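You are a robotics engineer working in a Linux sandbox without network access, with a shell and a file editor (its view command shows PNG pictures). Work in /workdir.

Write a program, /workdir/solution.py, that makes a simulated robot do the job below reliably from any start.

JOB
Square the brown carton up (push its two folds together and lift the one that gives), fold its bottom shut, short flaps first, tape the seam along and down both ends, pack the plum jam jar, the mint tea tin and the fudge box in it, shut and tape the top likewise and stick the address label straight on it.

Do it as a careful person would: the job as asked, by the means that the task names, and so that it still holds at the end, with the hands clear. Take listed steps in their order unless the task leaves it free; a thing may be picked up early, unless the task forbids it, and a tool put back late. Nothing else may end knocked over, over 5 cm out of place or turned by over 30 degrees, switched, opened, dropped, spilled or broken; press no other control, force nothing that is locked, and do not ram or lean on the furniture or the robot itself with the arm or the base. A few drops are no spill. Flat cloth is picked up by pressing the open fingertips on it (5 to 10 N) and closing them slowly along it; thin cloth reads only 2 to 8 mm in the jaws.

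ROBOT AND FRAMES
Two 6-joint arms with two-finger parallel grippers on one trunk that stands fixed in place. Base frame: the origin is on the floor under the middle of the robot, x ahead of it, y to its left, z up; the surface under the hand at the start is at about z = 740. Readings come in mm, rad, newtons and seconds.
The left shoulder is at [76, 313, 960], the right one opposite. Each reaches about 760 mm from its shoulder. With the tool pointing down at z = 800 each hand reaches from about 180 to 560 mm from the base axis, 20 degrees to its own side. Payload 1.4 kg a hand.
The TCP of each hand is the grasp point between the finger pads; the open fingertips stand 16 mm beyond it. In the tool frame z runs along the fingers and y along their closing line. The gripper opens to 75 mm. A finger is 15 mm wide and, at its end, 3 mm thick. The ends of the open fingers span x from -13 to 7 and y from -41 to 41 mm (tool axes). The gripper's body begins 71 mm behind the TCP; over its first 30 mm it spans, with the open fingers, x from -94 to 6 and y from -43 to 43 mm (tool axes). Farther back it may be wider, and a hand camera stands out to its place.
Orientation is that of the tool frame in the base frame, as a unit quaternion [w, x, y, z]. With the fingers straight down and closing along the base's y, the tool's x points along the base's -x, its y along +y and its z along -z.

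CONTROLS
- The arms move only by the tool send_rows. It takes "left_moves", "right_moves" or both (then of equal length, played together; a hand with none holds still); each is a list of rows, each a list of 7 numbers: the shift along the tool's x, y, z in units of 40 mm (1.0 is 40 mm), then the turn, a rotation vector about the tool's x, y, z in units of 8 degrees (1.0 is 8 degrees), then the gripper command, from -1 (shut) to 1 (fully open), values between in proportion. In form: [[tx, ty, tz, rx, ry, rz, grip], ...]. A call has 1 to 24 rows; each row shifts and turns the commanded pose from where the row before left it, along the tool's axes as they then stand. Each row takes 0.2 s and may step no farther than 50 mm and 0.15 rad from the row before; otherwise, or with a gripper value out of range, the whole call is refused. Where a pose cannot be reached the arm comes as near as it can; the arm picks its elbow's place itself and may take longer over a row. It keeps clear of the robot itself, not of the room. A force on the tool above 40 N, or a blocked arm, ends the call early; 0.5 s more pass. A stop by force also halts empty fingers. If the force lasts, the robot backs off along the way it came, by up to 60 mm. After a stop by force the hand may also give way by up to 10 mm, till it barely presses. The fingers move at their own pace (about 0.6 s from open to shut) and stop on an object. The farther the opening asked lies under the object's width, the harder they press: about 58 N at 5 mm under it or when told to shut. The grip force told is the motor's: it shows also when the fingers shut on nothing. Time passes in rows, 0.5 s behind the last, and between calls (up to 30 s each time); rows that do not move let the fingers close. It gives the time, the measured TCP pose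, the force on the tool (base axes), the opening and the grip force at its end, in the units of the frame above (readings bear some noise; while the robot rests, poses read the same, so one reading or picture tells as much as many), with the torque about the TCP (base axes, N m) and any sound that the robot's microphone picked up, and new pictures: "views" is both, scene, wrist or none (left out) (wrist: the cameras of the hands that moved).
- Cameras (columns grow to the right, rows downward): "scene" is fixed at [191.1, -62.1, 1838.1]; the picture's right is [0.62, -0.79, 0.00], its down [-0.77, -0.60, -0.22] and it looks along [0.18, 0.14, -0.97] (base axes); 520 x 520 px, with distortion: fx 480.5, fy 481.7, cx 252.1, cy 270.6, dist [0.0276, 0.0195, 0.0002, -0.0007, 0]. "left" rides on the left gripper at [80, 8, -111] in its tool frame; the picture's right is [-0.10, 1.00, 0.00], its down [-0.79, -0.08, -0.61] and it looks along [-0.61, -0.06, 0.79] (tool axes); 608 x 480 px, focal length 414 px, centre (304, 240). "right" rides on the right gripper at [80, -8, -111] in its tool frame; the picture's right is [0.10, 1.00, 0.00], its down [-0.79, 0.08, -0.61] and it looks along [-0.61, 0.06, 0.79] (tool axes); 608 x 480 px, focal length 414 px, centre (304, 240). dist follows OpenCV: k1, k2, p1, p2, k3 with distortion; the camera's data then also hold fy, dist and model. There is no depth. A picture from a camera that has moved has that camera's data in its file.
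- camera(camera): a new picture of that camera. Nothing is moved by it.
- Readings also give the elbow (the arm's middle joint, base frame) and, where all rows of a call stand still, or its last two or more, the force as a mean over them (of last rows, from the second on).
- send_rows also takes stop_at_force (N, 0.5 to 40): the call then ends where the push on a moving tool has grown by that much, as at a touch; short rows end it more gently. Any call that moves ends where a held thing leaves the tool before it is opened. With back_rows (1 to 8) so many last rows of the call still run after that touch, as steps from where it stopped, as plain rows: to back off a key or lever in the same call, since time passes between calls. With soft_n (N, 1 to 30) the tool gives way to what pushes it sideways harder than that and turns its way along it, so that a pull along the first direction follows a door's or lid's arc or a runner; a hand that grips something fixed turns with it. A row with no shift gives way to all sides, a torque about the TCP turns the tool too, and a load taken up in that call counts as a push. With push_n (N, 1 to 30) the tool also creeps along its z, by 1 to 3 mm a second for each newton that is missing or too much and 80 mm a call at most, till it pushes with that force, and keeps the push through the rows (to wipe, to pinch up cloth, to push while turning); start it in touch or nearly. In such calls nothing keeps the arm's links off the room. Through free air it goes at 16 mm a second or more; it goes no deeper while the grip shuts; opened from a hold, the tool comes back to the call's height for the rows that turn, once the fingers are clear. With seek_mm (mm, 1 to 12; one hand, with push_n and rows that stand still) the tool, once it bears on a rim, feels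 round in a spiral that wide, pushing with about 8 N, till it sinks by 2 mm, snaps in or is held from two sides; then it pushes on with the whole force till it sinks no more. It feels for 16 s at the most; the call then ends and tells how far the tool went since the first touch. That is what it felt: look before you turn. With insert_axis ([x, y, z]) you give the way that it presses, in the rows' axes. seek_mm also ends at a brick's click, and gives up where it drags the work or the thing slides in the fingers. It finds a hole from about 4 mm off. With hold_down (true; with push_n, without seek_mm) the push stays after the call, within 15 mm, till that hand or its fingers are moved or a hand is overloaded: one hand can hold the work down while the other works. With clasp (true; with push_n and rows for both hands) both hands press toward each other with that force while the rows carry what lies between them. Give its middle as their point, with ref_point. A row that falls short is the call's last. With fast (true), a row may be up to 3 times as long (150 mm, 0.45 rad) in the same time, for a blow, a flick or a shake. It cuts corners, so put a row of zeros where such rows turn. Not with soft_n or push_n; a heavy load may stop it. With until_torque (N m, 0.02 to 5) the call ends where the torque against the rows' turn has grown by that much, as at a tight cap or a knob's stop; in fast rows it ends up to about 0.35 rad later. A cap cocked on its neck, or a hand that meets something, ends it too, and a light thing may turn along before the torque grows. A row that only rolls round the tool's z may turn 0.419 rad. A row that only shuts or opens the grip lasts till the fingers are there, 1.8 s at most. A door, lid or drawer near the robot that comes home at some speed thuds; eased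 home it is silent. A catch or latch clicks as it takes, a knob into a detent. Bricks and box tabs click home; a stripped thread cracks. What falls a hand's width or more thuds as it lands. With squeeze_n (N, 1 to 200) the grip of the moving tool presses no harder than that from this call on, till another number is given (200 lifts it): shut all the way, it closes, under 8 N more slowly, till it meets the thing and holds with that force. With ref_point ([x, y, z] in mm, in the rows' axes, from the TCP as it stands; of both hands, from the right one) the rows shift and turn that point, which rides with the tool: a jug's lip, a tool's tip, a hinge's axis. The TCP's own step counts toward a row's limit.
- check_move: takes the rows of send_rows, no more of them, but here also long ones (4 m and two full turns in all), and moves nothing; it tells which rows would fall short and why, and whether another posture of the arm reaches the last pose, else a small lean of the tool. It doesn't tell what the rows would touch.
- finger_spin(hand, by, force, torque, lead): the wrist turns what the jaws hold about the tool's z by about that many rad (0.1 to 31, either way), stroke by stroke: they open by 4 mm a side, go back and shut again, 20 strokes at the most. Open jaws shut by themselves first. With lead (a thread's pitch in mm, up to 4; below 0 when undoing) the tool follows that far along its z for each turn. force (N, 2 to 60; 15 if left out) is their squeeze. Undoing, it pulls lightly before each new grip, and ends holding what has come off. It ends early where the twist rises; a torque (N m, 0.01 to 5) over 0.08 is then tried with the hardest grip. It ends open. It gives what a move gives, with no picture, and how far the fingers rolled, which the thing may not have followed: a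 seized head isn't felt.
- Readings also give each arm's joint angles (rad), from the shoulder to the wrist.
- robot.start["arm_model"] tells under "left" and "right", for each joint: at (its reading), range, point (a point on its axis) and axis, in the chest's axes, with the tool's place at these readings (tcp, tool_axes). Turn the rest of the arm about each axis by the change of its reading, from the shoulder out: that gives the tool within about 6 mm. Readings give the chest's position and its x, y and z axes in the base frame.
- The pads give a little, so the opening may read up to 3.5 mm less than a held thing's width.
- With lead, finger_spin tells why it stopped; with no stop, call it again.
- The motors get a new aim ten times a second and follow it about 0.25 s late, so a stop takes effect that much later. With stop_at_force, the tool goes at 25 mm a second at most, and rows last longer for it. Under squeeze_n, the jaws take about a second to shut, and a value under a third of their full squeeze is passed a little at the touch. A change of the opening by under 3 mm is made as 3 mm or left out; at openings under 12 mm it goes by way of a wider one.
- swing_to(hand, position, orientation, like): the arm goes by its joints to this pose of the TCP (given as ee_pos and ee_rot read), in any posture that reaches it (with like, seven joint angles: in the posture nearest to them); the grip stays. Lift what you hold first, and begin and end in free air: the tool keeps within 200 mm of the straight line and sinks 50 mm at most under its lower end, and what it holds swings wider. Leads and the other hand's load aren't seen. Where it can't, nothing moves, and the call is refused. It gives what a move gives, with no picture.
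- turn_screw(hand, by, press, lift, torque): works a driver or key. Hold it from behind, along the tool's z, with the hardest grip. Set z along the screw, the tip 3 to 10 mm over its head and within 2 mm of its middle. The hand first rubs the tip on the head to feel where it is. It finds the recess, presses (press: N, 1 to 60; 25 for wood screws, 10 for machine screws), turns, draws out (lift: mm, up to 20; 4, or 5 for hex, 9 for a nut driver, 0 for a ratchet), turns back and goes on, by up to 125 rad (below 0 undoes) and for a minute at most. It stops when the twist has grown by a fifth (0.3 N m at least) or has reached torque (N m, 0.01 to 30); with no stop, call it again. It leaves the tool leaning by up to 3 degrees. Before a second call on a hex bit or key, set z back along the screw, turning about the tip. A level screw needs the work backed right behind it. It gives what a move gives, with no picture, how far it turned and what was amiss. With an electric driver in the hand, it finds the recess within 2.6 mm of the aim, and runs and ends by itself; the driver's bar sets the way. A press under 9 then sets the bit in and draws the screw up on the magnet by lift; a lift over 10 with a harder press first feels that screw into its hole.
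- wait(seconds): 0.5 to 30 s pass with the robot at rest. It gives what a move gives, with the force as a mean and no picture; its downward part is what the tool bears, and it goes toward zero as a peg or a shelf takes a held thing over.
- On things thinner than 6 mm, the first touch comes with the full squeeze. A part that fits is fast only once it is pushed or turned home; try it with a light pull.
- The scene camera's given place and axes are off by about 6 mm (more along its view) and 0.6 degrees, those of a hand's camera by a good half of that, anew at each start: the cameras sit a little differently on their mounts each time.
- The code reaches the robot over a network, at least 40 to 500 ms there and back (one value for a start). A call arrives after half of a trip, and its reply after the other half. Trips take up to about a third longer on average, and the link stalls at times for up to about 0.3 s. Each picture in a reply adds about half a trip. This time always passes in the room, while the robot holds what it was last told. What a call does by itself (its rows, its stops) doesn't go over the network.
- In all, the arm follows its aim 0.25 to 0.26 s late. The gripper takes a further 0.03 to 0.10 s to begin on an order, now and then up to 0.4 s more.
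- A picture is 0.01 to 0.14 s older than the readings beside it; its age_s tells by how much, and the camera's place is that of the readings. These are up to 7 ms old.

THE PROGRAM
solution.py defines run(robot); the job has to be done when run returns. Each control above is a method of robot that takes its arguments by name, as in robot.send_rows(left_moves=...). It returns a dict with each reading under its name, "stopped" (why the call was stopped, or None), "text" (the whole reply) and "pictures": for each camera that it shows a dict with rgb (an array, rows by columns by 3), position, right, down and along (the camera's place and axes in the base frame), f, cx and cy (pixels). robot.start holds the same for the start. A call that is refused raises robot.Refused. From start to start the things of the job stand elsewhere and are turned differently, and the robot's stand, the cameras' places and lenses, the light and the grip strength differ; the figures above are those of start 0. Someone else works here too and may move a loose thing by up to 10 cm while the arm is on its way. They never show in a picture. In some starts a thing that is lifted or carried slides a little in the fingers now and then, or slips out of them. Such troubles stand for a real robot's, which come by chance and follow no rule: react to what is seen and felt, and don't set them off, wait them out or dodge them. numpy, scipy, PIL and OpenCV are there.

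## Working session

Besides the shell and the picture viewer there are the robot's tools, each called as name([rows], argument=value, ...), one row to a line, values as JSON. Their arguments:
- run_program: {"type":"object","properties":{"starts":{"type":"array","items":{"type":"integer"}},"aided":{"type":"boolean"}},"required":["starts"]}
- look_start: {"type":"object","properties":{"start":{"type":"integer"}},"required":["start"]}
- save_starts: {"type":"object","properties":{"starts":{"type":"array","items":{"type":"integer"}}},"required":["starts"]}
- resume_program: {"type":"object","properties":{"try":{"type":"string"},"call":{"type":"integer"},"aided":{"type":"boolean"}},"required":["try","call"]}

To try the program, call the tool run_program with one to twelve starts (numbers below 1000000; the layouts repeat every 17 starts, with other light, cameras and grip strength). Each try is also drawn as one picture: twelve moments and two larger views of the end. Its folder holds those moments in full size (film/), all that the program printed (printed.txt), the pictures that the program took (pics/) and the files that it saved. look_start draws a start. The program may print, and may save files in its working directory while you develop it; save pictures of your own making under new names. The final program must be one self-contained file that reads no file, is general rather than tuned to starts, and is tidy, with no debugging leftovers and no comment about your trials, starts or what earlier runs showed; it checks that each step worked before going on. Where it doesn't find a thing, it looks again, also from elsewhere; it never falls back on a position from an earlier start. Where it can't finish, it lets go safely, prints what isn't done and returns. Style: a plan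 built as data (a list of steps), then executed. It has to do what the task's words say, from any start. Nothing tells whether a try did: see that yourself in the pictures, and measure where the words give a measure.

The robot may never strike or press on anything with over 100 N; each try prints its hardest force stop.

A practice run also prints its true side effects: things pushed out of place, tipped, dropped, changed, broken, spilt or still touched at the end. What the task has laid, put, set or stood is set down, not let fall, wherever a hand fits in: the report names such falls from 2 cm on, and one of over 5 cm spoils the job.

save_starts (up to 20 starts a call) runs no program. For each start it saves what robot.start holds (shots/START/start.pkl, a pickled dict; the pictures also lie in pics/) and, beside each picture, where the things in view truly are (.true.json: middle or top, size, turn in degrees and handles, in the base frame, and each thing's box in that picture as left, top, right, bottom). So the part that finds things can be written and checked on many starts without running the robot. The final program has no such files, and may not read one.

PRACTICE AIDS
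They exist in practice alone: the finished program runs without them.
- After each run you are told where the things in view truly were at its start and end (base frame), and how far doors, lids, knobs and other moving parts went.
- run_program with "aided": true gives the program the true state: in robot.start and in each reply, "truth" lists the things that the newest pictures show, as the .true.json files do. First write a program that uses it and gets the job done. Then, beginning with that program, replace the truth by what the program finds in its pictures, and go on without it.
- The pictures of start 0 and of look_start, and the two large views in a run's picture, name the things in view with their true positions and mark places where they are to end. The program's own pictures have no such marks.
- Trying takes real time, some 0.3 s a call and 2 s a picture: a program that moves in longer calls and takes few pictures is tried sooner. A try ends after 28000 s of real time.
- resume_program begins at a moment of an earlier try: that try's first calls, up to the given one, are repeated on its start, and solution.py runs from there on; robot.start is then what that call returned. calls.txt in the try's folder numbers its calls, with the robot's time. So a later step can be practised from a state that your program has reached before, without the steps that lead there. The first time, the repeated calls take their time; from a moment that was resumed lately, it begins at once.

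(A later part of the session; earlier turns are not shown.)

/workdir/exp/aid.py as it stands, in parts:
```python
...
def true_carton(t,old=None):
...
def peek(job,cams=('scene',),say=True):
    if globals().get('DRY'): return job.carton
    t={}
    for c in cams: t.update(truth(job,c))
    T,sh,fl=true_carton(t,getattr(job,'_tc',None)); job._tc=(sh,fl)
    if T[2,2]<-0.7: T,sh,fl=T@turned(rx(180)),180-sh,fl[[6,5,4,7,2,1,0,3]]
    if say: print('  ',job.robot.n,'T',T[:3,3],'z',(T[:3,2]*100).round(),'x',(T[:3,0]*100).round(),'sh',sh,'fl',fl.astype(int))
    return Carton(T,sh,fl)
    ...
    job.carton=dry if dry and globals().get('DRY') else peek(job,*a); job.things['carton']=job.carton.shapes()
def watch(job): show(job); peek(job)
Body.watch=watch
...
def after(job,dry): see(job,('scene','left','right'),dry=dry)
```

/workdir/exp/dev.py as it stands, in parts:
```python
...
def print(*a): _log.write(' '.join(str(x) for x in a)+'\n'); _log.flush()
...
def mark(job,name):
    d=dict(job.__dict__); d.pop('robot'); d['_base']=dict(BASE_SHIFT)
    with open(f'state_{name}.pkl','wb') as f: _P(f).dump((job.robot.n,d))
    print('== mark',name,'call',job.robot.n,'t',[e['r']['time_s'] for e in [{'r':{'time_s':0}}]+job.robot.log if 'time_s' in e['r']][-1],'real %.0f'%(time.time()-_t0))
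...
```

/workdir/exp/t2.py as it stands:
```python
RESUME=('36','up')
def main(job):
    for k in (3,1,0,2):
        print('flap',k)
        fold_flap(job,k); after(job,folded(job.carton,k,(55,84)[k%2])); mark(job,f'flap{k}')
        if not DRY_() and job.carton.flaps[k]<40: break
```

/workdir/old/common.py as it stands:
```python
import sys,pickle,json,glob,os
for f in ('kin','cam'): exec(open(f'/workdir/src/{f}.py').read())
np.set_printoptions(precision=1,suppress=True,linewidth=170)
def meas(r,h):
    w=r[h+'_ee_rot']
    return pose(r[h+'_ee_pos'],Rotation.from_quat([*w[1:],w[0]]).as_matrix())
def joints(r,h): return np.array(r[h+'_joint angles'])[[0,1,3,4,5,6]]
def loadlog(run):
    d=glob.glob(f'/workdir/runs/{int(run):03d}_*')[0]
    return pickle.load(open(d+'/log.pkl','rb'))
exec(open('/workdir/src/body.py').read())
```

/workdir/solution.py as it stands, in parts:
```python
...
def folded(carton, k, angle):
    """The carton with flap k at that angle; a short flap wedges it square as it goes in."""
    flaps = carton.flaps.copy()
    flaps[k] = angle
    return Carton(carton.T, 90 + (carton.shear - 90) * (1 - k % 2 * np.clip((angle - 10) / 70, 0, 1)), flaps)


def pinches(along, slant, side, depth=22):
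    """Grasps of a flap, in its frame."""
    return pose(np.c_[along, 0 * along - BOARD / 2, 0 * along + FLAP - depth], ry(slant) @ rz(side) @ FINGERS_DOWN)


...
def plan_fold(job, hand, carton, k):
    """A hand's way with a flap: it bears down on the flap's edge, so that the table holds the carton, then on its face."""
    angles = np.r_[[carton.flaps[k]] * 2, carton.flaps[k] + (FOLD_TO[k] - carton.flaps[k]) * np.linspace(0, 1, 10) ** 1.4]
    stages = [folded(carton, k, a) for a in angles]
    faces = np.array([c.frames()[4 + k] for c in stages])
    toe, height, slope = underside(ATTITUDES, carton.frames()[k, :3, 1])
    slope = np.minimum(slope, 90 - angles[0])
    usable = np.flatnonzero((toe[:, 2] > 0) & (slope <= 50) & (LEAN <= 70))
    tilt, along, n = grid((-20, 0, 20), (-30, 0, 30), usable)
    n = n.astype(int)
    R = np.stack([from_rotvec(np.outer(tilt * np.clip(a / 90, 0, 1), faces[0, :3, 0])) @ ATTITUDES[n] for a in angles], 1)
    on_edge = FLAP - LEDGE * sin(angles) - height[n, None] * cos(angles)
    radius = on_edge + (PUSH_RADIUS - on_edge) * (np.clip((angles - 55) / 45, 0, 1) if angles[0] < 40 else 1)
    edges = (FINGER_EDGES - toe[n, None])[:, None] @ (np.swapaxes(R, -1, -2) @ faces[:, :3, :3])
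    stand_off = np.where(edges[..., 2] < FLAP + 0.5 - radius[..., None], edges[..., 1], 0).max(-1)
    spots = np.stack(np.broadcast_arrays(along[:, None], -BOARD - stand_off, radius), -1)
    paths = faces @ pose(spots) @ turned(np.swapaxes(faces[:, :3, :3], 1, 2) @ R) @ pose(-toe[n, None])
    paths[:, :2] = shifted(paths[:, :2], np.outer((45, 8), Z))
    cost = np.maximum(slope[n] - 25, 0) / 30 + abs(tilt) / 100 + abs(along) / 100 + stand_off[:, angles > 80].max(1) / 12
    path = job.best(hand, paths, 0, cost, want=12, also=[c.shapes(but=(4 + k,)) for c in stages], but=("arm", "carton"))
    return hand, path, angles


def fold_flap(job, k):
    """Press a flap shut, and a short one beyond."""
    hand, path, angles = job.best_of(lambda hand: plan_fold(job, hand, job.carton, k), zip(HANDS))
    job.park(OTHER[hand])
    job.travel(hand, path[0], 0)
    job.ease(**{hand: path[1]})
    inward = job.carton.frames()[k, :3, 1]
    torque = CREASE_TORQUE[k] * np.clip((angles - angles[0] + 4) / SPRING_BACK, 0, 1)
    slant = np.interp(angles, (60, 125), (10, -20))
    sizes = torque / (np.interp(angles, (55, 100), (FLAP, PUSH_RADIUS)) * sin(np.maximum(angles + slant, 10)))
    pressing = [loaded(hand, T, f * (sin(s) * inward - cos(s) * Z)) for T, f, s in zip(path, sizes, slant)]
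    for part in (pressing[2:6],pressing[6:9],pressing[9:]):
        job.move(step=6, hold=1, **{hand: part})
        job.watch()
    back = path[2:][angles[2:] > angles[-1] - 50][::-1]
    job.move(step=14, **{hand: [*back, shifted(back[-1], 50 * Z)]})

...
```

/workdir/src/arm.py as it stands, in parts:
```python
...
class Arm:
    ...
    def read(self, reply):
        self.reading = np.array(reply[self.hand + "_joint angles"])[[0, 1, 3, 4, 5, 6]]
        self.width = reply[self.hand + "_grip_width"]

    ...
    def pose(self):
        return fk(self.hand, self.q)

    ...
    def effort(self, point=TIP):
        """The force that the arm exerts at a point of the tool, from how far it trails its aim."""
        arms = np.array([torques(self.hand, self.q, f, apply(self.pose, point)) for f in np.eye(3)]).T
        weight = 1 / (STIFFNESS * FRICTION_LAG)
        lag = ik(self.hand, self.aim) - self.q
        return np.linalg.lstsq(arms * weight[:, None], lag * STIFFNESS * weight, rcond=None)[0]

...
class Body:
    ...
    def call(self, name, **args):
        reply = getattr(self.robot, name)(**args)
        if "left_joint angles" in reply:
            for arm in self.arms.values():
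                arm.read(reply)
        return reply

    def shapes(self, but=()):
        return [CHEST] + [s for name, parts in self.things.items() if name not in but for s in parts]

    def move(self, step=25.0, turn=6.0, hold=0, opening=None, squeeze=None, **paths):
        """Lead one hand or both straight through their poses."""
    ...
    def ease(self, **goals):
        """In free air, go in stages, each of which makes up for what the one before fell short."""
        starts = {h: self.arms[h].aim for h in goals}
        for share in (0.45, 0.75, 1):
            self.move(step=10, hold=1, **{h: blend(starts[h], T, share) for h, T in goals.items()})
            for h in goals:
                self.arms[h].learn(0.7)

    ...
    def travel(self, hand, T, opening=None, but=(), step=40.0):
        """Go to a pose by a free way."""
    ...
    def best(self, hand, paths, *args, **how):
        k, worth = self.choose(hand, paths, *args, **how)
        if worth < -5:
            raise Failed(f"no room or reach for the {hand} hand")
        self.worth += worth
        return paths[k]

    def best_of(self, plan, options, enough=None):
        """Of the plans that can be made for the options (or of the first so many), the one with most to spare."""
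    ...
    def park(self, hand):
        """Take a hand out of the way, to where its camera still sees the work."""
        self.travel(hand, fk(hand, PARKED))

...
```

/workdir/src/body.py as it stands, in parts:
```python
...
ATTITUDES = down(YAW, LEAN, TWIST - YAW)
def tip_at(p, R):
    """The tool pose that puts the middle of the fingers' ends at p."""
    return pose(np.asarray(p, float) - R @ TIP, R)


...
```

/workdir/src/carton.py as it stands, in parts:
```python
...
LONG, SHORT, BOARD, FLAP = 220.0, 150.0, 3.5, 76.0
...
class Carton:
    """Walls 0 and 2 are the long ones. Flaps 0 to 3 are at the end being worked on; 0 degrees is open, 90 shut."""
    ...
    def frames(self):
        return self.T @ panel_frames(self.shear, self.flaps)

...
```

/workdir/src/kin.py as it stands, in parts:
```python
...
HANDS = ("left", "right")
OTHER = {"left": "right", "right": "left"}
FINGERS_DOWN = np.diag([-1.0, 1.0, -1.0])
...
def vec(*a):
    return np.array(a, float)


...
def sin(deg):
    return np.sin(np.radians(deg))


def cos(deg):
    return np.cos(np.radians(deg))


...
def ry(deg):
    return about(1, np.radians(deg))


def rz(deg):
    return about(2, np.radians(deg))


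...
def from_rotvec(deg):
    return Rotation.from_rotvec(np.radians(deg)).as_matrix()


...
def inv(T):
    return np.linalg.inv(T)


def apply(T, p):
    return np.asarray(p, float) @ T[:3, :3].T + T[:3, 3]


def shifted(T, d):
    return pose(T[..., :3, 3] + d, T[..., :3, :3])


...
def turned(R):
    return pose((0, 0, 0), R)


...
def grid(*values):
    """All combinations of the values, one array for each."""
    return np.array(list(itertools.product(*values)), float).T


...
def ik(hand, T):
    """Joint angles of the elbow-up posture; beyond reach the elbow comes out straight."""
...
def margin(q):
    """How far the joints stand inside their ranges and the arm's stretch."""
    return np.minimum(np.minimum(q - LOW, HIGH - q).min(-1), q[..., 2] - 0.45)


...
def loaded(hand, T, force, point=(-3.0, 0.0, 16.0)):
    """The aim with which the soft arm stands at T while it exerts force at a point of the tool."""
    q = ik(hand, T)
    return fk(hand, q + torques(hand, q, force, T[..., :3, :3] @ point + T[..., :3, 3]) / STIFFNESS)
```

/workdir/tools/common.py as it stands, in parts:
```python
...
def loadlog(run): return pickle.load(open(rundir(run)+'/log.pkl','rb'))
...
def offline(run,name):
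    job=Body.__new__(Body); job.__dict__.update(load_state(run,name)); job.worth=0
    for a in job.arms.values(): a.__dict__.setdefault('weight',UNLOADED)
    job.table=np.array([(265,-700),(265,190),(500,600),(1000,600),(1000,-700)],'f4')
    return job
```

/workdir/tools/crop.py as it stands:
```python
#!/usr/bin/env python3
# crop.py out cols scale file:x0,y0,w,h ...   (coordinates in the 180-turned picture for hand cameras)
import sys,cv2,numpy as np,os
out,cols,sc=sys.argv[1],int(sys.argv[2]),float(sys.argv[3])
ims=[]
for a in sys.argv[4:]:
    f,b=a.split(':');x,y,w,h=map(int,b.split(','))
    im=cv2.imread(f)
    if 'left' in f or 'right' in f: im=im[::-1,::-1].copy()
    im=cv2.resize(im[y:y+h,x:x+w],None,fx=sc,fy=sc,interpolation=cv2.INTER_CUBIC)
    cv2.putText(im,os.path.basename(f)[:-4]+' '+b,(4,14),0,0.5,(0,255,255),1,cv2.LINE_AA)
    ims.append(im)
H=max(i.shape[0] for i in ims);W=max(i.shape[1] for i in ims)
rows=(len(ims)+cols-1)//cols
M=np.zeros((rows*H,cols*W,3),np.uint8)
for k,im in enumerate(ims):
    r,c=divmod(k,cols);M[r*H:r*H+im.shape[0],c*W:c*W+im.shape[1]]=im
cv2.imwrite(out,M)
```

View /tmp/m.png

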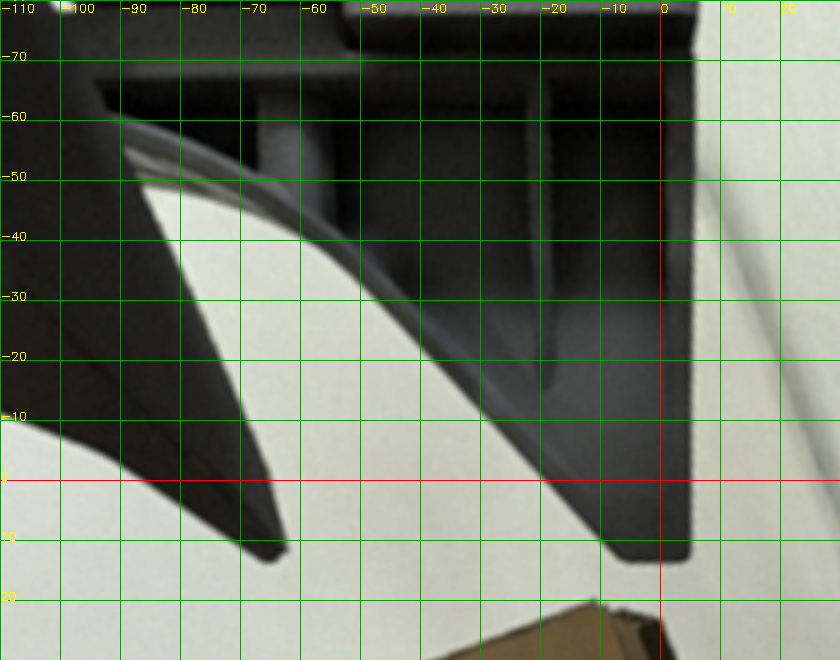

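```bash
cd /workdir && cat > src/flaps.py <<'E'

# ---------------------------------------------------------------- folding the flaps

CREASE_TORQUE = vec(360, 250, 360, 250)  # N mm
SPRING_BACK = 21.0
FOLD_TO = vec(88, 125, 88, 125)
PUSH_RADIUS = 56.0


def folded(carton, k, angle):
    """The carton with flap k at that angle; a short flap wedges it square as it goes in."""
    flaps = carton.flaps.copy()
    flaps[k] = angle
    return Carton(carton.T, 90 + (carton.shear - 90) * (1 - k % 2 * np.clip((angle - 10) / 70, 0, 1)), flaps)


def pinches(along, slant, side, depth=22):
    """Grasps of a flap, in its frame."""
    return pose(np.c_[along, 0 * along - BOARD / 2, 0 * along + FLAP - depth], ry(slant) @ rz(side) @ FINGERS_DOWN)


def finger_edges(opening):
    """Both ends of each edge of the fingers' front parts."""
    end = np.array([(6.5, 0, 15.5), (6.5, 3, 15.5), (-5.5, 3, 15.5), (-5.5, 0, 15.5)]) + opening / 2 * Y
    root = np.array([(6.5, 0, -25), (6.5, 15, -25), (-43, 15, -25), (-43, 0, -25)]) + opening / 2 * Y
    edges = np.array([np.vstack([end, end]), np.vstack([np.roll(end, 1, 0), root])])
    return np.hstack([edges, edges * vec(1, -1, 1)])


def underside(R, opening, inward):
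    """The fingers' lowest corner, and the height of their underside over it at every 2 mm inward from there."""
    edges = finger_edges(opening)
    toe = edges[0, (edges[0] @ R[:, 2, :, None])[..., 0].argmin(1)]
    a, b = (edges[:, None] - toe[:, None]) @ np.swapaxes(R, 1, 2)
    share = (np.arange(0, 25, 2)[:, None, None] - a @ inward) / ((b - a) @ inward + 1e-9)
    return toe, np.where(abs(share - 0.5) <= 0.501, a[..., 2] + share * (b - a)[..., 2], 99).min(-1).T


def plan_fold(job, hand, opening, carton, k):
    """A hand's way with a flap: it bears down on the flap's edge, so that the table holds the carton, then on its face."""
    angles = np.r_[[carton.flaps[k]] * 3, carton.flaps[k] + (FOLD_TO[k] - carton.flaps[k]) * np.linspace(0, 1, 10)[1:] ** 1.4]
    stages = [folded(carton, k, a) for a in angles]
    faces = np.array([c.frames()[4 + k] for c in stages])
    attitudes = ATTITUDES[margin(ik(hand, tip_at(apply(faces[0], FLAP * Z), ATTITUDES))) > 0.05]
    toe, heights = underside(attitudes, opening, carton.frames()[k, :3, 1])
    slopes = np.minimum(np.degrees(np.arctan(np.diff(heights) / 2)), 90 - angles[0])
    ledge = np.cumprod(slopes <= 48, 1)
    half = ledge.sum(1) // 2 * 2
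    rating = (12 - half) / 6 + np.maximum((slopes * ledge).max(1) - 25, 0) / 30
    tilt, along, n = grid((-20, 0, 20), (-30, 0, 30), np.flatnonzero((half >= 4) & (heights.min(1) > -0.1)))
    n = n.astype(int)
    R = np.stack([from_rotvec(np.outer(tilt * np.clip(a / 90, 0, 1), faces[0, :3, 0])) @ attitudes[n] for a in angles], 1)
    on_edge = FLAP - half[n, None] * sin(angles) - heights[n, half[n] // 2, None] * cos(angles)
    radius = on_edge + (PUSH_RADIUS - on_edge) * (np.clip((angles - 55) / 45, 0, 1) if angles[0] < 40 else 1)
    edges = np.linspace(*finger_edges(opening), 13).reshape(-1, 3)
    edges = (edges - toe[n, None])[:, None] @ (np.swapaxes(R, -1, -2) @ faces[:, :3, :3])
    stand_off = np.where(edges[..., 2] < FLAP - radius[..., None], edges[..., 1], 0).max(-1)
    if angles[0] < 40:
        stand_off = np.maximum(stand_off, half[n, None] * cos(angles) - heights[n, half[n] // 2, None] * sin(angles))
    spots = np.stack(np.broadcast_arrays(along[:, None], -BOARD - stand_off, radius), -1)
    paths = faces @ pose(spots) @ turned(np.swapaxes(faces[:, :3, :3], 1, 2) @ R) @ pose(-toe[n, None])
    paths[:, :2] = shifted(paths[:, :2], np.outer((45, 8), Z))
    cost = rating[n] + abs(tilt) / 100 + abs(along) / 100 + stand_off[:, angles > 80].max(1) / 12
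    path = job.best(hand, paths, opening, cost, want=12, also=[c.shapes(but=(4 + k,)) for c in stages], but=("arm", "carton"))
    return hand, opening, path, angles


def fold_flap(job, k):
    """Press a flap shut, and a short one beyond."""
    hand, opening, path, angles = job.best_of(lambda *how: plan_fold(job, *how, job.carton, k),
                                              itertools.product(HANDS, (0, 14, 30)))
    job.park(OTHER[hand])
    job.travel(hand, path[0], opening)
    job.ease(**{hand: path[1]})
    inward = job.carton.frames()[k, :3, 1]
    slant = np.interp(angles, (0, 20, 60, 125), (0, 10, 10, -20))
    lever = np.interp(angles, (55, 100), (FLAP, PUSH_RADIUS)) * sin(np.maximum(angles + slant, 35))
    pressing = [loaded(hand, T, CREASE_TORQUE[k] / r * (sin(s) * inward - cos(s) * Z)) for T, r, s in zip(path, lever, slant)]
    for part in (pressing[2:3],pressing[3:6],pressing[6:9],pressing[9:]):
        job.move(step=5, hold=1, **{hand: part})
        job.watch()
    back = path[2:][angles[2:] > angles[-1] - 50][::-1]
    job.move(step=14, **{hand: [*back, shifted(back[-1], 50 * Z)]})
E
cat > /tmp/t.py <<'E'
exec(open('/workdir/tools/common.py').read())
job=offline(36,'up'); c=job.carton
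for k in (3,1,0,2):
  for hand,o in itertools.product(HANDS,(0,14,30)):
        job.worth=0; t=time.time()
        try: _,_,P,A=plan_fold(job,hand,o,c,k)
        except Failed as e: print(k,hand,o,e); continue
        W=c.frames()[k]
        print(k,hand,o,'%.2f %.1fs'%(job.worth,time.time()-t),'z',(P[2,:3,2]@W[:3,:3]*100).round(),'x',(P[2,:3,0]@W[:3,:3]*100).round(),underside(P[2:3,:3,:3],o,W[:3,1])[1][0].round().astype(int),apply(inv(W),apply(P[2],(0,0,16))).round())
  c=folded(c,k,(55,84)[k%2])
E
python3 /tmp/t.py; tools/b exp/t2.py 10; sed -i 's/def watch(job): show(job); peek(job)/def watch(job): peek(job)/' exp/aid.py
```

```text
3 left 0 -1.03 0.5s z [ -7.  33. -94.] x [ 37. -87. -34.] [ 0  0  1  2  3  3  4  7 12 16 21 25 29] [  0.  -1. 123.]
3 left 14 -0.76 0.3s z [-23.  44. -87.] x [ 61. -62. -48.] [ 0  0  2  4  5  4  2  3  5  7  8 15 24] [  3.  -6. 123.]
3 left 30 -0.33 0.3s z [ -7.  33. -94.] x [ 37. -87. -34.] [0 1 1 2 3 4 2 2 3 4 5 6 7] [ 14.  -3. 123.]
3 right 0 -0.58 0.4s z [-37. -34. -87.] x [ 10. -94.  32.] [0 1 2 2 3 4 5 5 6 7 8 8 9] [-32. -19. 121.]
3 right 14 -0.65 0.4s z [-37. -34. -87.] x [ 10. -94.  32.] [0 1 2 2 3 4 5 5 6 7 8 8 9] [-39. -19. 124.]
3 right 30 -0.44 0.2s z [-37. -34. -87.] x [ 41. -89.  17.] [ 0  1  2  3  4  5  5  6  7  8  9 10 11] [-13. -25. 127.]
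1 left 0 -0.69 0.6s z [  6. -76. -64.] x [-23.  62. -75.] [ 0  1  3  4  6  7  9 10 12 13 15 16 18] [ -1. -20. 119.]
1 left 14 -0.73 0.7s z [  6. -76. -64.] x [ 12.  65. -75.] [ 0  2  3  5  6  8  9 11 13 14 16 17 19] [  9. -20. 120.]
1 left 30 -0.64 0.5s z [-37. -78. -50.] x [-42.  62. -66.] [ 0  1  2  3  3  4  5  6  7  8  9 10 10] [-42. -19. 132.]
1 right 0 -0.95 0.5s z [ 26. -72. -64.] x [-14.  63. -76.] [ 0  1  2  4  6  7  9 11 12 14 15 17 19] [  4. -19. 119.]
1 right 14 -0.76 0.5s z [ 26. -72. -64.] x [-14.  63. -76.] [ 0  1  2  2  3  5  7  8 10 11 13 15 16] [ 11. -17. 122.]
1 right 30 -0.81 0.5s z [ 63. -11. -77.] x [-37. -92. -17.] [ 0  0  1  1  1  2  3  4  5  7  8 10 11] [ 45. -17. 132.]
0 left 0 -0.20 0.3s z [ 85. -40. -34.] x [-51. -47. -72.] [0 1 1 2 2 3 3 4 4 5 5 6 6] [  3. -15. 130.]
0 left 14 0.00 0.3s z [ 85. -40. -34.] x [-44. -17. -88.] [0 1 1 2 3 4 4 5 6 7 7 8 9] [  0. -23. 131.]
0 left 30 0.00 0.3s z [ 85. -40. -34.] x [-44. -17. -88.] [0 1 1 2 3 4 4 5 6 7 7 8 9] [ -2. -31. 133.]
0 right 0 -0.40 0.4s z [ 81.  29. -50.] x [ 21. -95. -22.] [ 0  0  1  1  2  2  3  5  6  8  9 11 12] [  1.  -9. 127.]
0 right 14 -0.40 0.4s z [ 81.  29. -50.] x [ 21. -95. -22.] [ 0  0  1  1  2  2  3  5  6  8  9 11 12] [  4. -10. 133.]
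0 right 30 -0.25 0.4s z [-17.  47. -87.] x [ 38. -78. -50.] [0 1 2 3 4 6 4 1 2 4 5 6 7] [ 14.  -9. 126.]
2 left 0 -0.55 0.6s z [-63. -44. -64.] x [ 77. -25. -59.] [ 0  1  3  4  6  7  9 10 11 13 14 16 17] [ -5. -20. 123.]
2 left 14 -0.55 0.5s z [-63. -44. -64.] x [ 77. -25. -59.] [ 0  1  3  4  6  7  9 10 11 13 14 16 17] [ -4. -26. 126.]
2 left 30 -0.55 0.5s z [-63. -44. -64.] x [ 77. -25. -59.] [ 0  1  3  4  6  7  9 10 11 13 14 16 17] [ -4. -33. 130.]
2 right 0 -0.50 0.6s z [  7. -76. -64.] x [-39.  57. -72.] [ 0  1  3  4  5  7  8  9 11 12 13 15 16] [ -0. -24. 123.]
2 right 14 -0.50 0.6s z [  7. -76. -64.] x [-39.  57. -72.] [ 0  1  3  4  5  7  8  9 11 12 13 15 16] [ -7. -26. 125.]
2 right 30 -0.44 0.6s z [-33. -69. -64.] x [-52.  70. -49.] [ 0  1  3  4  5  6  8  9 10 11 13 14 15] [-11. -27. 132.]
resume 036_start10 call 139
```

```bash
cd /workdir && tools/b exp/t2.py no
```

```text
(no output)
```

resume_program(try="036_start10", call=139, aided=true)

```text
start 10: the program ran to its end; ended at 362 s after 51 calls; force stops 0; side effects: none; picture: runs/039_start10/film.png
truly, at the start (base frame, mm): brown carton middle [449.0, 54.0, 742.0], turned -93.0 degrees; plum jam jar middle [568.0, 406.0, 778.0], turned -66.0 degrees; brown carton inside top [404.0, 57.0, 818.0], turned -93.0 degrees; mint tea tin middle [611.0, 310.0, 779.0], turned -66.0 degrees; fudge box middle [513.0, 320.0, 764.0], turned -64.0 degrees; address label middle [485.0, -311.0, 815.0], turned -96.0 degrees; brown carton back bottom flap middle [352.0, -91.0, 751.0], turned to 0.0 degrees (shut 90.0, open 0.0); brown carton back wall middle [441.0, -95.0, 751.0], turned to 178.0 degrees (shut 90.0, open 0.0); brown carton front bottom flap middle [360.0, 59.0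, 742.0], turned to 0.0 degrees (shut 90.0, open 0.0); brown carton left bottom flap middle [366.0, 94.0, 748.0], turned to 0.0 degrees (shut 90.0, open 0.0); brown carton left wall middle [451.0, 89.0, 748.0], turned to 2.0 degrees (shut 90.0, open 0.0); brown carton back top flap middle [530.0, -100.0, 751.0], turned to 0.0 degrees (shut 90.0, open 0.0); brown carton front top flap middle [538.0, 50.0, 742.0], turned to 0.0 degrees (shut 90.0, open 0.0); brown carton left top flap middle [536.0, 85.0, 748.0], turned to 0.0 degrees (shut 90.0, open 0.0); label feeder middle [511.0, -314.0, 777.0], turned -96.0 degrees
truly, at the end (base frame, mm): brown carton middle [379.0, 39.0, 866.0], turned -51.0 degrees; plum jam jar middle [568.0, 406.0, 778.0], turned -66.0 degrees; mint tea tin middle [611.0, 310.0, 779.0], turned -66.0 degrees; fudge box middle [513.0, 320.0, 764.0], turned -64.0 degrees; address label middle [485.0, -311.0, 815.0], turned -96.0 degrees; brown carton front bottom flap middle [379.0, 40.0, 955.0], turned to 1.4 degrees (shut 90.0, open 0.0); brown carton left bottom flap middle [387.0, 150.0, 936.0], turned to 53.6 degrees (shut 90.0, open 0.0); brown carton right bottom flap middle [488.0, 28.0, 930.0], turned to 63.9 degrees (shut 90.0, open 0.0); brown carton back bottom flap middle [499.0, 137.0, 955.0], turned to -2.9 degrees (shut 90.0, open 0.0); brown carton left wall middle [367.0, 174.0, 866.0], turned to 89.7 degrees (shut 90.0, open 0.0); brown carton right wall middle [509.0, 1.0, 866.0], turned to 89.7 degrees (shut 90.0, open 0.0); brown carton back wall middle [498.0, 136.0, 866.0], turned to 90.3 degrees (shut 90.0, open 0.0); brown carton front top flap middle [378.0, 39.0, 778.0], turned to -1.2 degrees (shut 90.0, open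 0.0); brown carton right top flap middle [509.0, 1.0, 782.0], turned to -0.0 degrees (shut 90.0, open 0.0); brown carton back top flap middle [497.0, 136.0, 778.0], turned to 1.7 degrees (shut 90.0, open 0.0); label feeder middle [511.0, -314.0, 777.0], turned -96.0 degrees
truly, parts that move: brown carton back bottom flap turns from 90 (shut) to 0 (open) degrees: 0 at the start, -2.9 to 0 on the way, -2.9 at the end; brown carton back wall turns from 90 (shut) to 0 (open) degrees: 178 at the start, 89.6 to 178 on the way, 90.3 at the end; brown carton front bottom flap turns from 90 (shut) to 0 (open) degrees: 0 at the start, -1.7 to 5 on the way, 1.4 at the end; brown carton left bottom flap turns from 90 (shut) to 0 (open) degrees: 0 at the start, 0 to 80.1 on the way, 53.6 at the end; brown carton left wall turns from 90 (shut) to 0 (open) degrees: 2 at the start, 2 to 90.4 on the way, 89.7 at the end; brown carton back top flap turns from 90 (shut) to 0 (open) degrees: 0 at the start, 0 to 7 on the way, 1.7 at the end; brown carton front top flap turns from 90 (shut) to 0 (open) degrees: 0 at the start, -4.1 to 2 on the way, -1.2 at the end; brown carton left top flap turns from 90 (shut) to 0 (open) degrees: 0 at the start, 0 to 1.4 on the way, 1.3 at the end
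```

```bash
cd /workdir && cat $(tools/last)/out.txt; grep fold_flap $(tools/last)/trace.txt
```

```text
flap 3
   146 T [436.4  33.1 866.3] z [  0.  -0. 100.] x [ 82. -57.  -0.] sh 82.6 fl [ 0  0 -2  2  2  0  0  1]
   148 T [436.7  33.5 866.3] z [  0.  -0. 100.] x [ 82. -57.  -0.] sh 82.8 fl [ 0  0 -2 25  1  0  0  1]
   150 T [438.4  32.6 866.3] z [  0.   0. 100.] x [ 81. -59.  -0.] sh 86.8 fl [-1  0 -2 70  1  0  0  1]
   152 T [380.9  65.6 866.3] z [ -0.   0. 100.] x [ 70. -72.   0.] sh 87.4 fl [-1  0 -2 80  0  0  0  1]
   156 T [380.9  65.8 866.3] z [ -0.   0. 100.] x [ 70. -71.   0.] sh 87.4 fl [-1  0 -2 58  0  0  0  1]
== mark flap3 call 156 t 305.6 real 33
flap 1
   163 T [382.2  66.3 866.7] z [  0.  -0. 100.] x [ 70. -71.  -0.] sh 87.4 fl [-1  0 -2 58  0  0  2  1]
   165 T [382.   68.9 866.2] z [ -0.   0. 100.] x [ 70. -71.   0.] sh 86.2 fl [-1 16 -2 58  0  0  3  1]
   167 T [379.5  70.4 866.2] z [ -0.   0. 100.] x [ 70. -71.   0.] sh 86.3 fl [-1 67 -2 58  0  0  2  1]
   169 T [391.7  52.4 866.2] z [ -0.   0. 100.] x [ 67. -75.   0.] sh 87.1 fl [ -1 118  -2  61   0   0   0   1]
   173 T [401.7  54.3 866.3] z [ -0.   0. 100.] x [ 66. -75.   0.] sh 87.4 fl [-1 64 -2 53  0  0  0  1]
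== mark flap1 call 173 t 336.0 real 75
flap 0
   180 T [401.4  54.1 866.4] z [ -0.  -1. 100.] x [ 66. -75.  -0.] sh 87.4 fl [-1 63 -2 53  0  0  0  1]
   182 T [410.2  61.8 866.1] z [  0.  -0. 100.] x [ 63. -77.  -0.] sh 90.4 fl [ 5 63 -2 53 -3  0  4  1]
   184 T [428.2  76.1 866. ] z [  0.   0. 100.] x [ 65. -76.  -0.] sh 90.4 fl [ 5 63 -2 53 -4  0  7  1]
   186 T [427.7  75.7 866.1] z [  0.  -0. 100.] x [ 65. -76.  -0.] sh 90.4 fl [ 5 63 -2 53 -3  0  6  1]
   190 T [438.3  87.6 866.3] z [ -0.  -0. 100.] x [ 63. -77.  -0.] sh 89.7 fl [ 1 63 -2 53 -1  0  1  1]
== mark flap0 call 190 t 361.6 real 108
142 fold_flap:1373 t288 l [ 331.5 86.4 1021.6] F[ 0.1 -0.1 -1.4] w30
143 fold_flap:1373 t289 l [ 330.5 88.3 1008.2] F[ 0.1 -0.2 -0.7] w30
144 fold_flap:1373 t290 l [330. 88.7 997.2] F[-0.2 0.1 0.1] w30
145 fold_flap:1379 t292 l [328.7 90.2 989.7] F[ 0.4 -0.4 -6.5] w30
147 fold_flap:1379 t295 l [350.6 68.3 982.8] F[ 1.6 -1. -6.5] w30
149 fold_flap:1379 t298 l [387. 45.4 940.9] F[ 0.4 0. -4.4] w30
151 fold_flap:1379 t302 l [368.9 63. 876.9] F[-0.3 0.1 -2.7] w30
153 fold_flap:1382 t306 l [387.2 46.6 969.5] F[0.2 0.2 0.2] w30
159 fold_flap:1373 t318 r [ 501.2 5.5 1027.1] F[-0.1 -0.2 0.6] w30
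160 fold_flap:1373 t320 r [ 502. 4. 1018.2] F[-0.2 -0.1 0.4] w30
161 fold_flap:1373 t321 r [ 501.3 3.4 1008.5] F[-0.2 -0.1 0.3] w30
162 fold_flap:1379 t324 r [ 498.5 5.3 1001.7] F[ 1.3 0. -6.5] w30
164 fold_flap:1379 t326 r [483.6 24.2 998.2] F[-0.8 1.7 -6.5] w30
166 fold_flap:1379 t329 r [452.9 58.4 953.6] F[-0.1 -0.6 -3.5] w30
168 fold_flap:1379 t333 r [452.7 38.6 887.8] F[ 2.7 0.1 -4.9] w30
170 fold_flap:1382 t336 r [453.4 54.8 980.3] F[-0.4 0. -0.1] w30
176 fold_flap:1373 t346 l [ 317. -10.7 1025.6] F[ 0.2 0.1 -0.3] w30
177 fold_flap:1373 t347 l [ 316.5 -10.1 1014.9] F[ 0.1 0.1 -0.3] w30
178 fold_flap:1373 t348 l [ 316.3 -9.9 1004.7] F[ 0. 0.3 -0.2] w30
179 fold_flap:1379 t351 l [318.5 -6.8 996.6] F[-0.1 -0.4 -7.1] w29
181 fold_flap:1379 t354 l [337.1 7.6 995.8] F[ 0.9 1.2 -6.7] w29
183 fold_flap:1379 t356 l [355.7 21.3 996.8] F[ 1.7 1.1 -8.9] w29
185 fold_flap:1379 t359 l [355.8 21.1 998.4] F[ 1.7 -2.6 -18.8] w28
187 fold_flap:1382 t362 l [ 360.5 31.6 1023.5] F[-0. 0.2 0.5] w30
```

```bash
cd /workdir && cat > /tmp/t.py <<'E'
exec(open('/workdir/tools/common.py').read())
exec(open('/workdir/exp/aid.py').read().split('def peek')[0])
job=offline(36,'up'); L=loadlog(39); old=(82.6,job.carton.flaps)
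for e in L:
    r=e['r']
    if 'left_joint angles' in r:
        for a in job.arms.values(): a.read(r)
    if e['n'] in (146,148,150,152,163,165,167,169):
        T,sh,fl=true_carton({x['name']:x for x in r['truth']},old); old=(sh,fl); c=Carton(T,sh,fl)
        k,h=(3,'left') if e['n']<160 else (1,'right')
        P=apply(job.arms[h].pose,finger_edges(30)[0,[1,2,9,10]])
        print(e['n'],fl[k],apply(inv(c.frames()[4+k]),P).round().ravel())
E
python3 /tmp/t.py; ls runs/039*/film; python3 tools/crop.py /tmp/m.png 4 1.5 $(for f in $(ls runs/039*/pics/*scene.png | head -12); do echo $f:130,200,240,220; done)
```

```text
146 2.7 [ -0. -20.  73.  -5. -10.  78.  33.  -7.  76.  29.   3.  80.]
148 25.9 [  2. -17.  67.  -3.  -9.  75.  35.  -6.  74.  31.   2.  82.]
150 70.7 [-0. -6. 60. -4. -6. 72. 34. -4. 72. 30. -5. 83.]
152 80.1 [-10.  54.  86. -15.  52.  97.  22.  55. 103.  17.  54. 114.]
163 0.1 [ 27. -12.  76.  29.  -0.  76.  54. -18.  99.  57.  -6.  99.]
165 16.6 [ 27. -10.  73.  30.   1.  77.  54. -23.  93.  57. -12.  97.]
167 67.8 [ 27.  -6.  63.  29.  -4.  75.  54. -29.  61.  56. -28.  72.]
169 118.3 [ 19.   0.  75.  21.  -9.  83.  48. -10.  55.  50. -19.  63.]
00_282s.png
01_295s.png
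02_299s.png
03_306s.png
04_324s.png
05_326s.png
06_329s.png
07_336s.png
08_351s.png
09_356s.png
10_359s.png
11_362s.png
```

View /tmp/m.png

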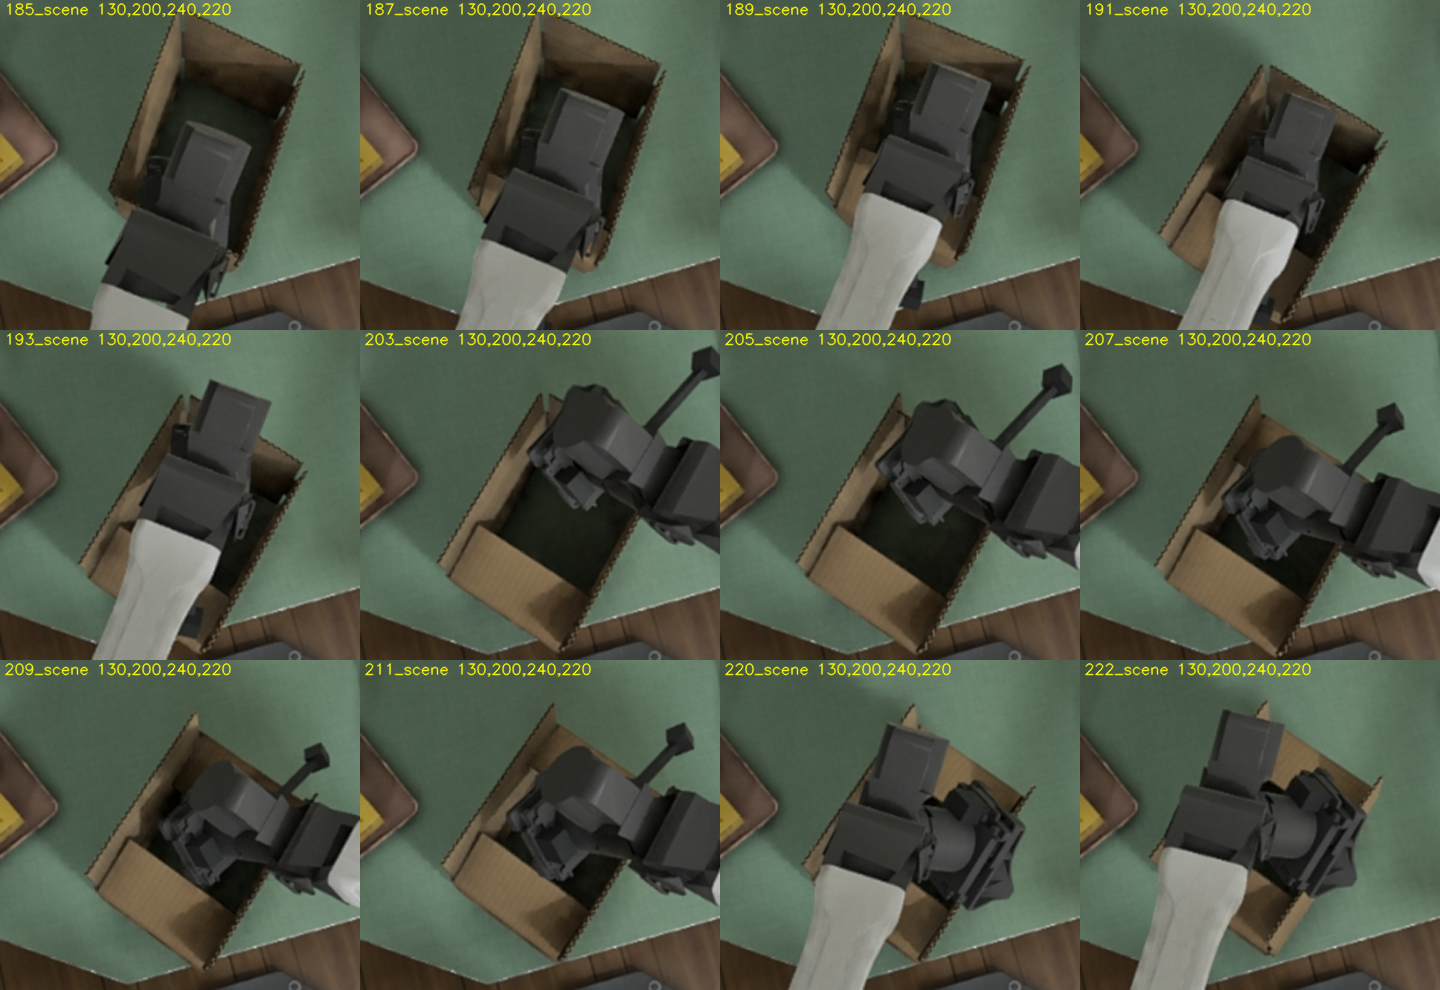

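```bash
cd /workdir && cat > exp/t3.py <<'E'
RESUME=('39','flap1')
def main(job):
    global PUSH_RADIUS
    PUSH_RADIUS=44.
    k=3
    for to,wait in ((90,0),(90,12),(110,0),(130,0),(145,0)):
        FOLD_TO[k]=to
        try: hand,opening,path,angles=job.best_of(lambda *how: plan_fold(job,*how,job.carton,k),itertools.product(HANDS,(0,)))
        except Failed: print('# no plan',to); break
        print('#',to,hand,path[2,:3,2]*100,path[-1,:3,2]*100)
        job.park(OTHER[hand]); job.travel(hand,path[1],opening)
        inward=job.carton.frames()[k,:3,1]
        slant=np.interp(angles,(60,90,145),(10,0,-28))
        P=[loaded(hand,T,5.5*min(1,(a-angles[0]+5)/21)*(sin(s)*inward-cos(s)*Z)) for T,a,s in zip(path,angles,slant)]
        job.move(step=5,hold=1,**{hand:P[2:]}); c=peek(job)
        print('    toe',apply(inv(c.frames()[4+k]),job.arms[hand].tip),job.arms[hand].effort()@c.frames()[4+k,:3,:3])
        if wait: job.call('wait',seconds=wait)
        job.move(step=10,**{hand:path[:0:-1]}); job.move(**{hand:path[0]}); after(job,folded(job.carton,k,60))
    job.call('wait',seconds=10); after(job,job.carton); mark(job,'deep')
E
tools/b exp/t3.py 10
```

```text
resume 039_start10 call 173
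# 90 right [  9.3  65.5 -75. ] [ 16.4  57.1 -80.4]
# 90 left [  0.  -34.2 -94. ] [  0.  -34.2 -94. ]
# 110 left [ 12.9 -48.3 -86.6] [ 12.9 -48.3 -86.6]
# 130 left [ 45.5 -45.5 -76.6] [ 45.5 -45.5 -76.6]
# 145 left [ 35.4 -35.4 -86.6] [ 35.4 -35.4 -86.6]
```

resume_program(try="039_start10", call=173, aided=true)

```text
start 10: the program ran to its end; ended at 440 s after 51 calls; force stops 0; side effects: none; picture: runs/040_start10/film.png
truly, at the start (base frame, mm): brown carton middle [449.0, 54.0, 742.0], turned -93.0 degrees; plum jam jar middle [568.0, 406.0, 778.0], turned -66.0 degrees; brown carton inside top [404.0, 57.0, 818.0], turned -93.0 degrees; mint tea tin middle [611.0, 310.0, 779.0], turned -66.0 degrees; fudge box middle [513.0, 320.0, 764.0], turned -64.0 degrees; address label middle [485.0, -311.0, 815.0], turned -96.0 degrees; brown carton back bottom flap middle [352.0, -91.0, 751.0], turned to 0.0 degrees (shut 90.0, open 0.0); brown carton back wall middle [441.0, -95.0, 751.0], turned to 178.0 degrees (shut 90.0, open 0.0); brown carton front bottom flap middle [360.0, 59.0, 742.0], turned to 0.0 degrees (shut 90.0, open 0.0); brown carton left bottom flap middle [366.0, 94.0, 748.0], turned to 0.0 degrees (shut 90.0, open 0.0); brown carton left wall middle [451.0, 89.0, 748.0], turned to 2.0 degrees (shut 90.0, open 0.0); brown carton back top flap middle [530.0, -100.0, 751.0], turned to 0.0 degrees (shut 90.0, open 0.0); brown carton front top flap middle [538.0, 50.0, 742.0], turned to 0.0 degrees (shut 90.0, open 0.0); brown carton left top flap middle [536.0, 85.0, 748.0], turned to 0.0 degrees (shut 90.0, open 0.0); label feeder middle [511.0, -314.0, 777.0], turned -96.0 degrees
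truly, at the end (base frame, mm): brown carton middle [267.0, 103.0, 866.0], turned -58.0 degrees; plum jam jar middle [568.0, 406.0, 778.0], turned -66.0 degrees; brown carton inside top [333.0, 143.0, 911.0], turned -58.0 degrees; mint tea tin middle [611.0, 310.0, 779.0], turned -66.0 degrees; fudge box middle [513.0, 320.0, 764.0], turned -64.0 degrees; address label middle [485.0, -311.0, 815.0], turned -96.0 degrees; brown carton left bottom flap middle [294.0, 204.0, 924.0], turned to 73.2 degrees (shut 90.0, open 0.0); brown carton front bottom flap middle [267.0, 102.0, 955.0], turned to -1.4 degrees (shut 90.0, open 0.0); brown carton back bottom flap middle [403.0, 179.0, 955.0], turned to -2.9 degrees (shut 90.0, open 0.0); brown carton right bottom flap middle [376.0, 75.0, 930.0], turned to 63.5 degrees (shut 90.0, open 0.0); brown carton back wall middle [402.0, 178.0, 866.0], turned to 92.6 degrees (shut 90.0, open 0.0); brown carton right wall middle [393.0, 45.0, 866.0], turned to 87.4 degrees (shut 90.0, open 0.0); brown carton front top flap middle [268.0, 103.0, 778.0], turned to 0.8 degrees (shut 90.0, open 0.0); brown carton back top flap middle [401.0, 177.0, 778.0], turned to 0.7 degrees (shut 90.0, open 0.0); brown carton right top flap middle [393.0, 45.0, 782.0], turned to 0.0 degrees (shut 90.0, open 0.0); label feeder middle [511.0, -314.0, 777.0], turned -96.0 degrees
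truly, parts that move: brown carton back bottom flap turns from 90 (shut) to 0 (open) degrees: 0 at the start, -2.9 to 0 on the way, -2.9 at the end; brown carton back wall turns from 90 (shut) to 0 (open) degrees: 178 at the start, 92.5 to 178 on the way, 92.6 at the end; brown carton front bottom flap turns from 90 (shut) to 0 (open) degrees: 0 at the start, -1.7 to 0.2 on the way, -1.4 at the end; brown carton left bottom flap turns from 90 (shut) to 0 (open) degrees: 0 at the start, 0 to 128.8 on the way, 73.2 at the end; brown carton left wall turns from 90 (shut) to 0 (open) degrees: 2 at the start, 2 to 87.5 on the way, 87.4 at the end; brown carton back top flap turns from 90 (shut) to 0 (open) degrees: 0 at the start, 0 to 3.2 on the way, 0.7 at the end; brown carton front top flap turns from 90 (shut) to 0 (open) degrees: 0 at the start, 0 to 2 on the way, 0.8 at the end; brown carton left top flap turns from 90 (shut) to 0 (open) degrees: 0 at the start, 0 to 1.4 on the way, 1.3 at the end
```

```bash
cd /workdir && cat $(tools/last)/out.txt
```

```text
# 90 right [  9.3  65.5 -75. ] [ 16.4  57.1 -80.4]
   177 T [401.6  49.4 866.2] z [  0.  -0. 100.] x [ 65. -76.  -0.] sh 87.4 fl [ -1  63  -2 106   0   0   0   1]
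    toe [-7.5 -9.1 40.5] [0.2 3.3 1.9]
   182 T [403.5  54.  866.2] z [  0.  -0. 100.] x [ 63. -78.  -0.] sh 87.5 fl [-1 63 -2 58  0  0  1  1]
# 90 right [ -5.   47.4 -87.9] [  1.8  38.7 -92.2]
   186 T [404.9  47.9 866.1] z [ -0.  -0. 100.] x [ 63. -78.  -0.] sh 87.4 fl [ -1  63  -2 104   0   0   0   1]
    toe [ 0.3 -6.3 33.8] [-0.3  4.7  1.6]
   192 T [405.2  50.  866.2] z [  0.  -0. 100.] x [ 62. -79.  -0.] sh 87.4 fl [-1 63 -2 58  0  0  1  1]
# 110 left [ 48.3 -12.9 -86.6] [ 48.3 -12.9 -86.6]
   196 T [405.3  49.9 866.2] z [ -0.   0. 100.] x [ 62. -79.   0.] sh 87.4 fl [ -1  63  -2 119   0   0   1   1]
    toe [-5.  -7.6 46.3] [ 0.6  2.8 -0.3]
   201 T [405.3  49.8 866.2] z [ -0.   0. 100.] x [ 62. -78.   0.] sh 87.3 fl [-1 63 -2 63  0  0  1  1]
# 130 left [ 12.9 -48.3 -86.6] [ 12.9 -48.3 -86.6]
   205 T [356.8 112.6 866.5] z [ -1.   1. 100.] x [ 62. -79.   1.] sh 87.4 fl [-1 63 -2 91  0  0  1  1]
    toe [  1.6  33.5 105.1] [ 0.1  1.5 -0.6]
   210 T [358.4 112.8 866.1] z [  0.   0. 100.] x [ 61. -80.   0.] sh 87.4 fl [-1 63 -2 64  0  0  1  1]
# 145 left [ 24.2 -24.2 -94. ] [ 24.2 -24.2 -94. ]
   215 T [314.8 145.3 872.2] z [-16.   7.  98.] x [ 52. -84.  15.] sh 86.7 fl [ -1  63  -2 128   0   0   0   1]
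    toe [-10.1  -7.9  77.7] [0.4 1.8 0.5]
   220 T [334.5 140.3 866.1] z [ -0.   0. 100.] x [ 52. -85.   0.] sh 87.4 fl [-1 63 -2 73  0  0  0  1]
   224 T [334.5 140.3 866.1] z [ -0.   0. 100.] x [ 52. -85.   0.] sh 87.4 fl [-1 63 -2 73  0  0  0  1]
== mark deep call 224 t 439.6 real 195
```

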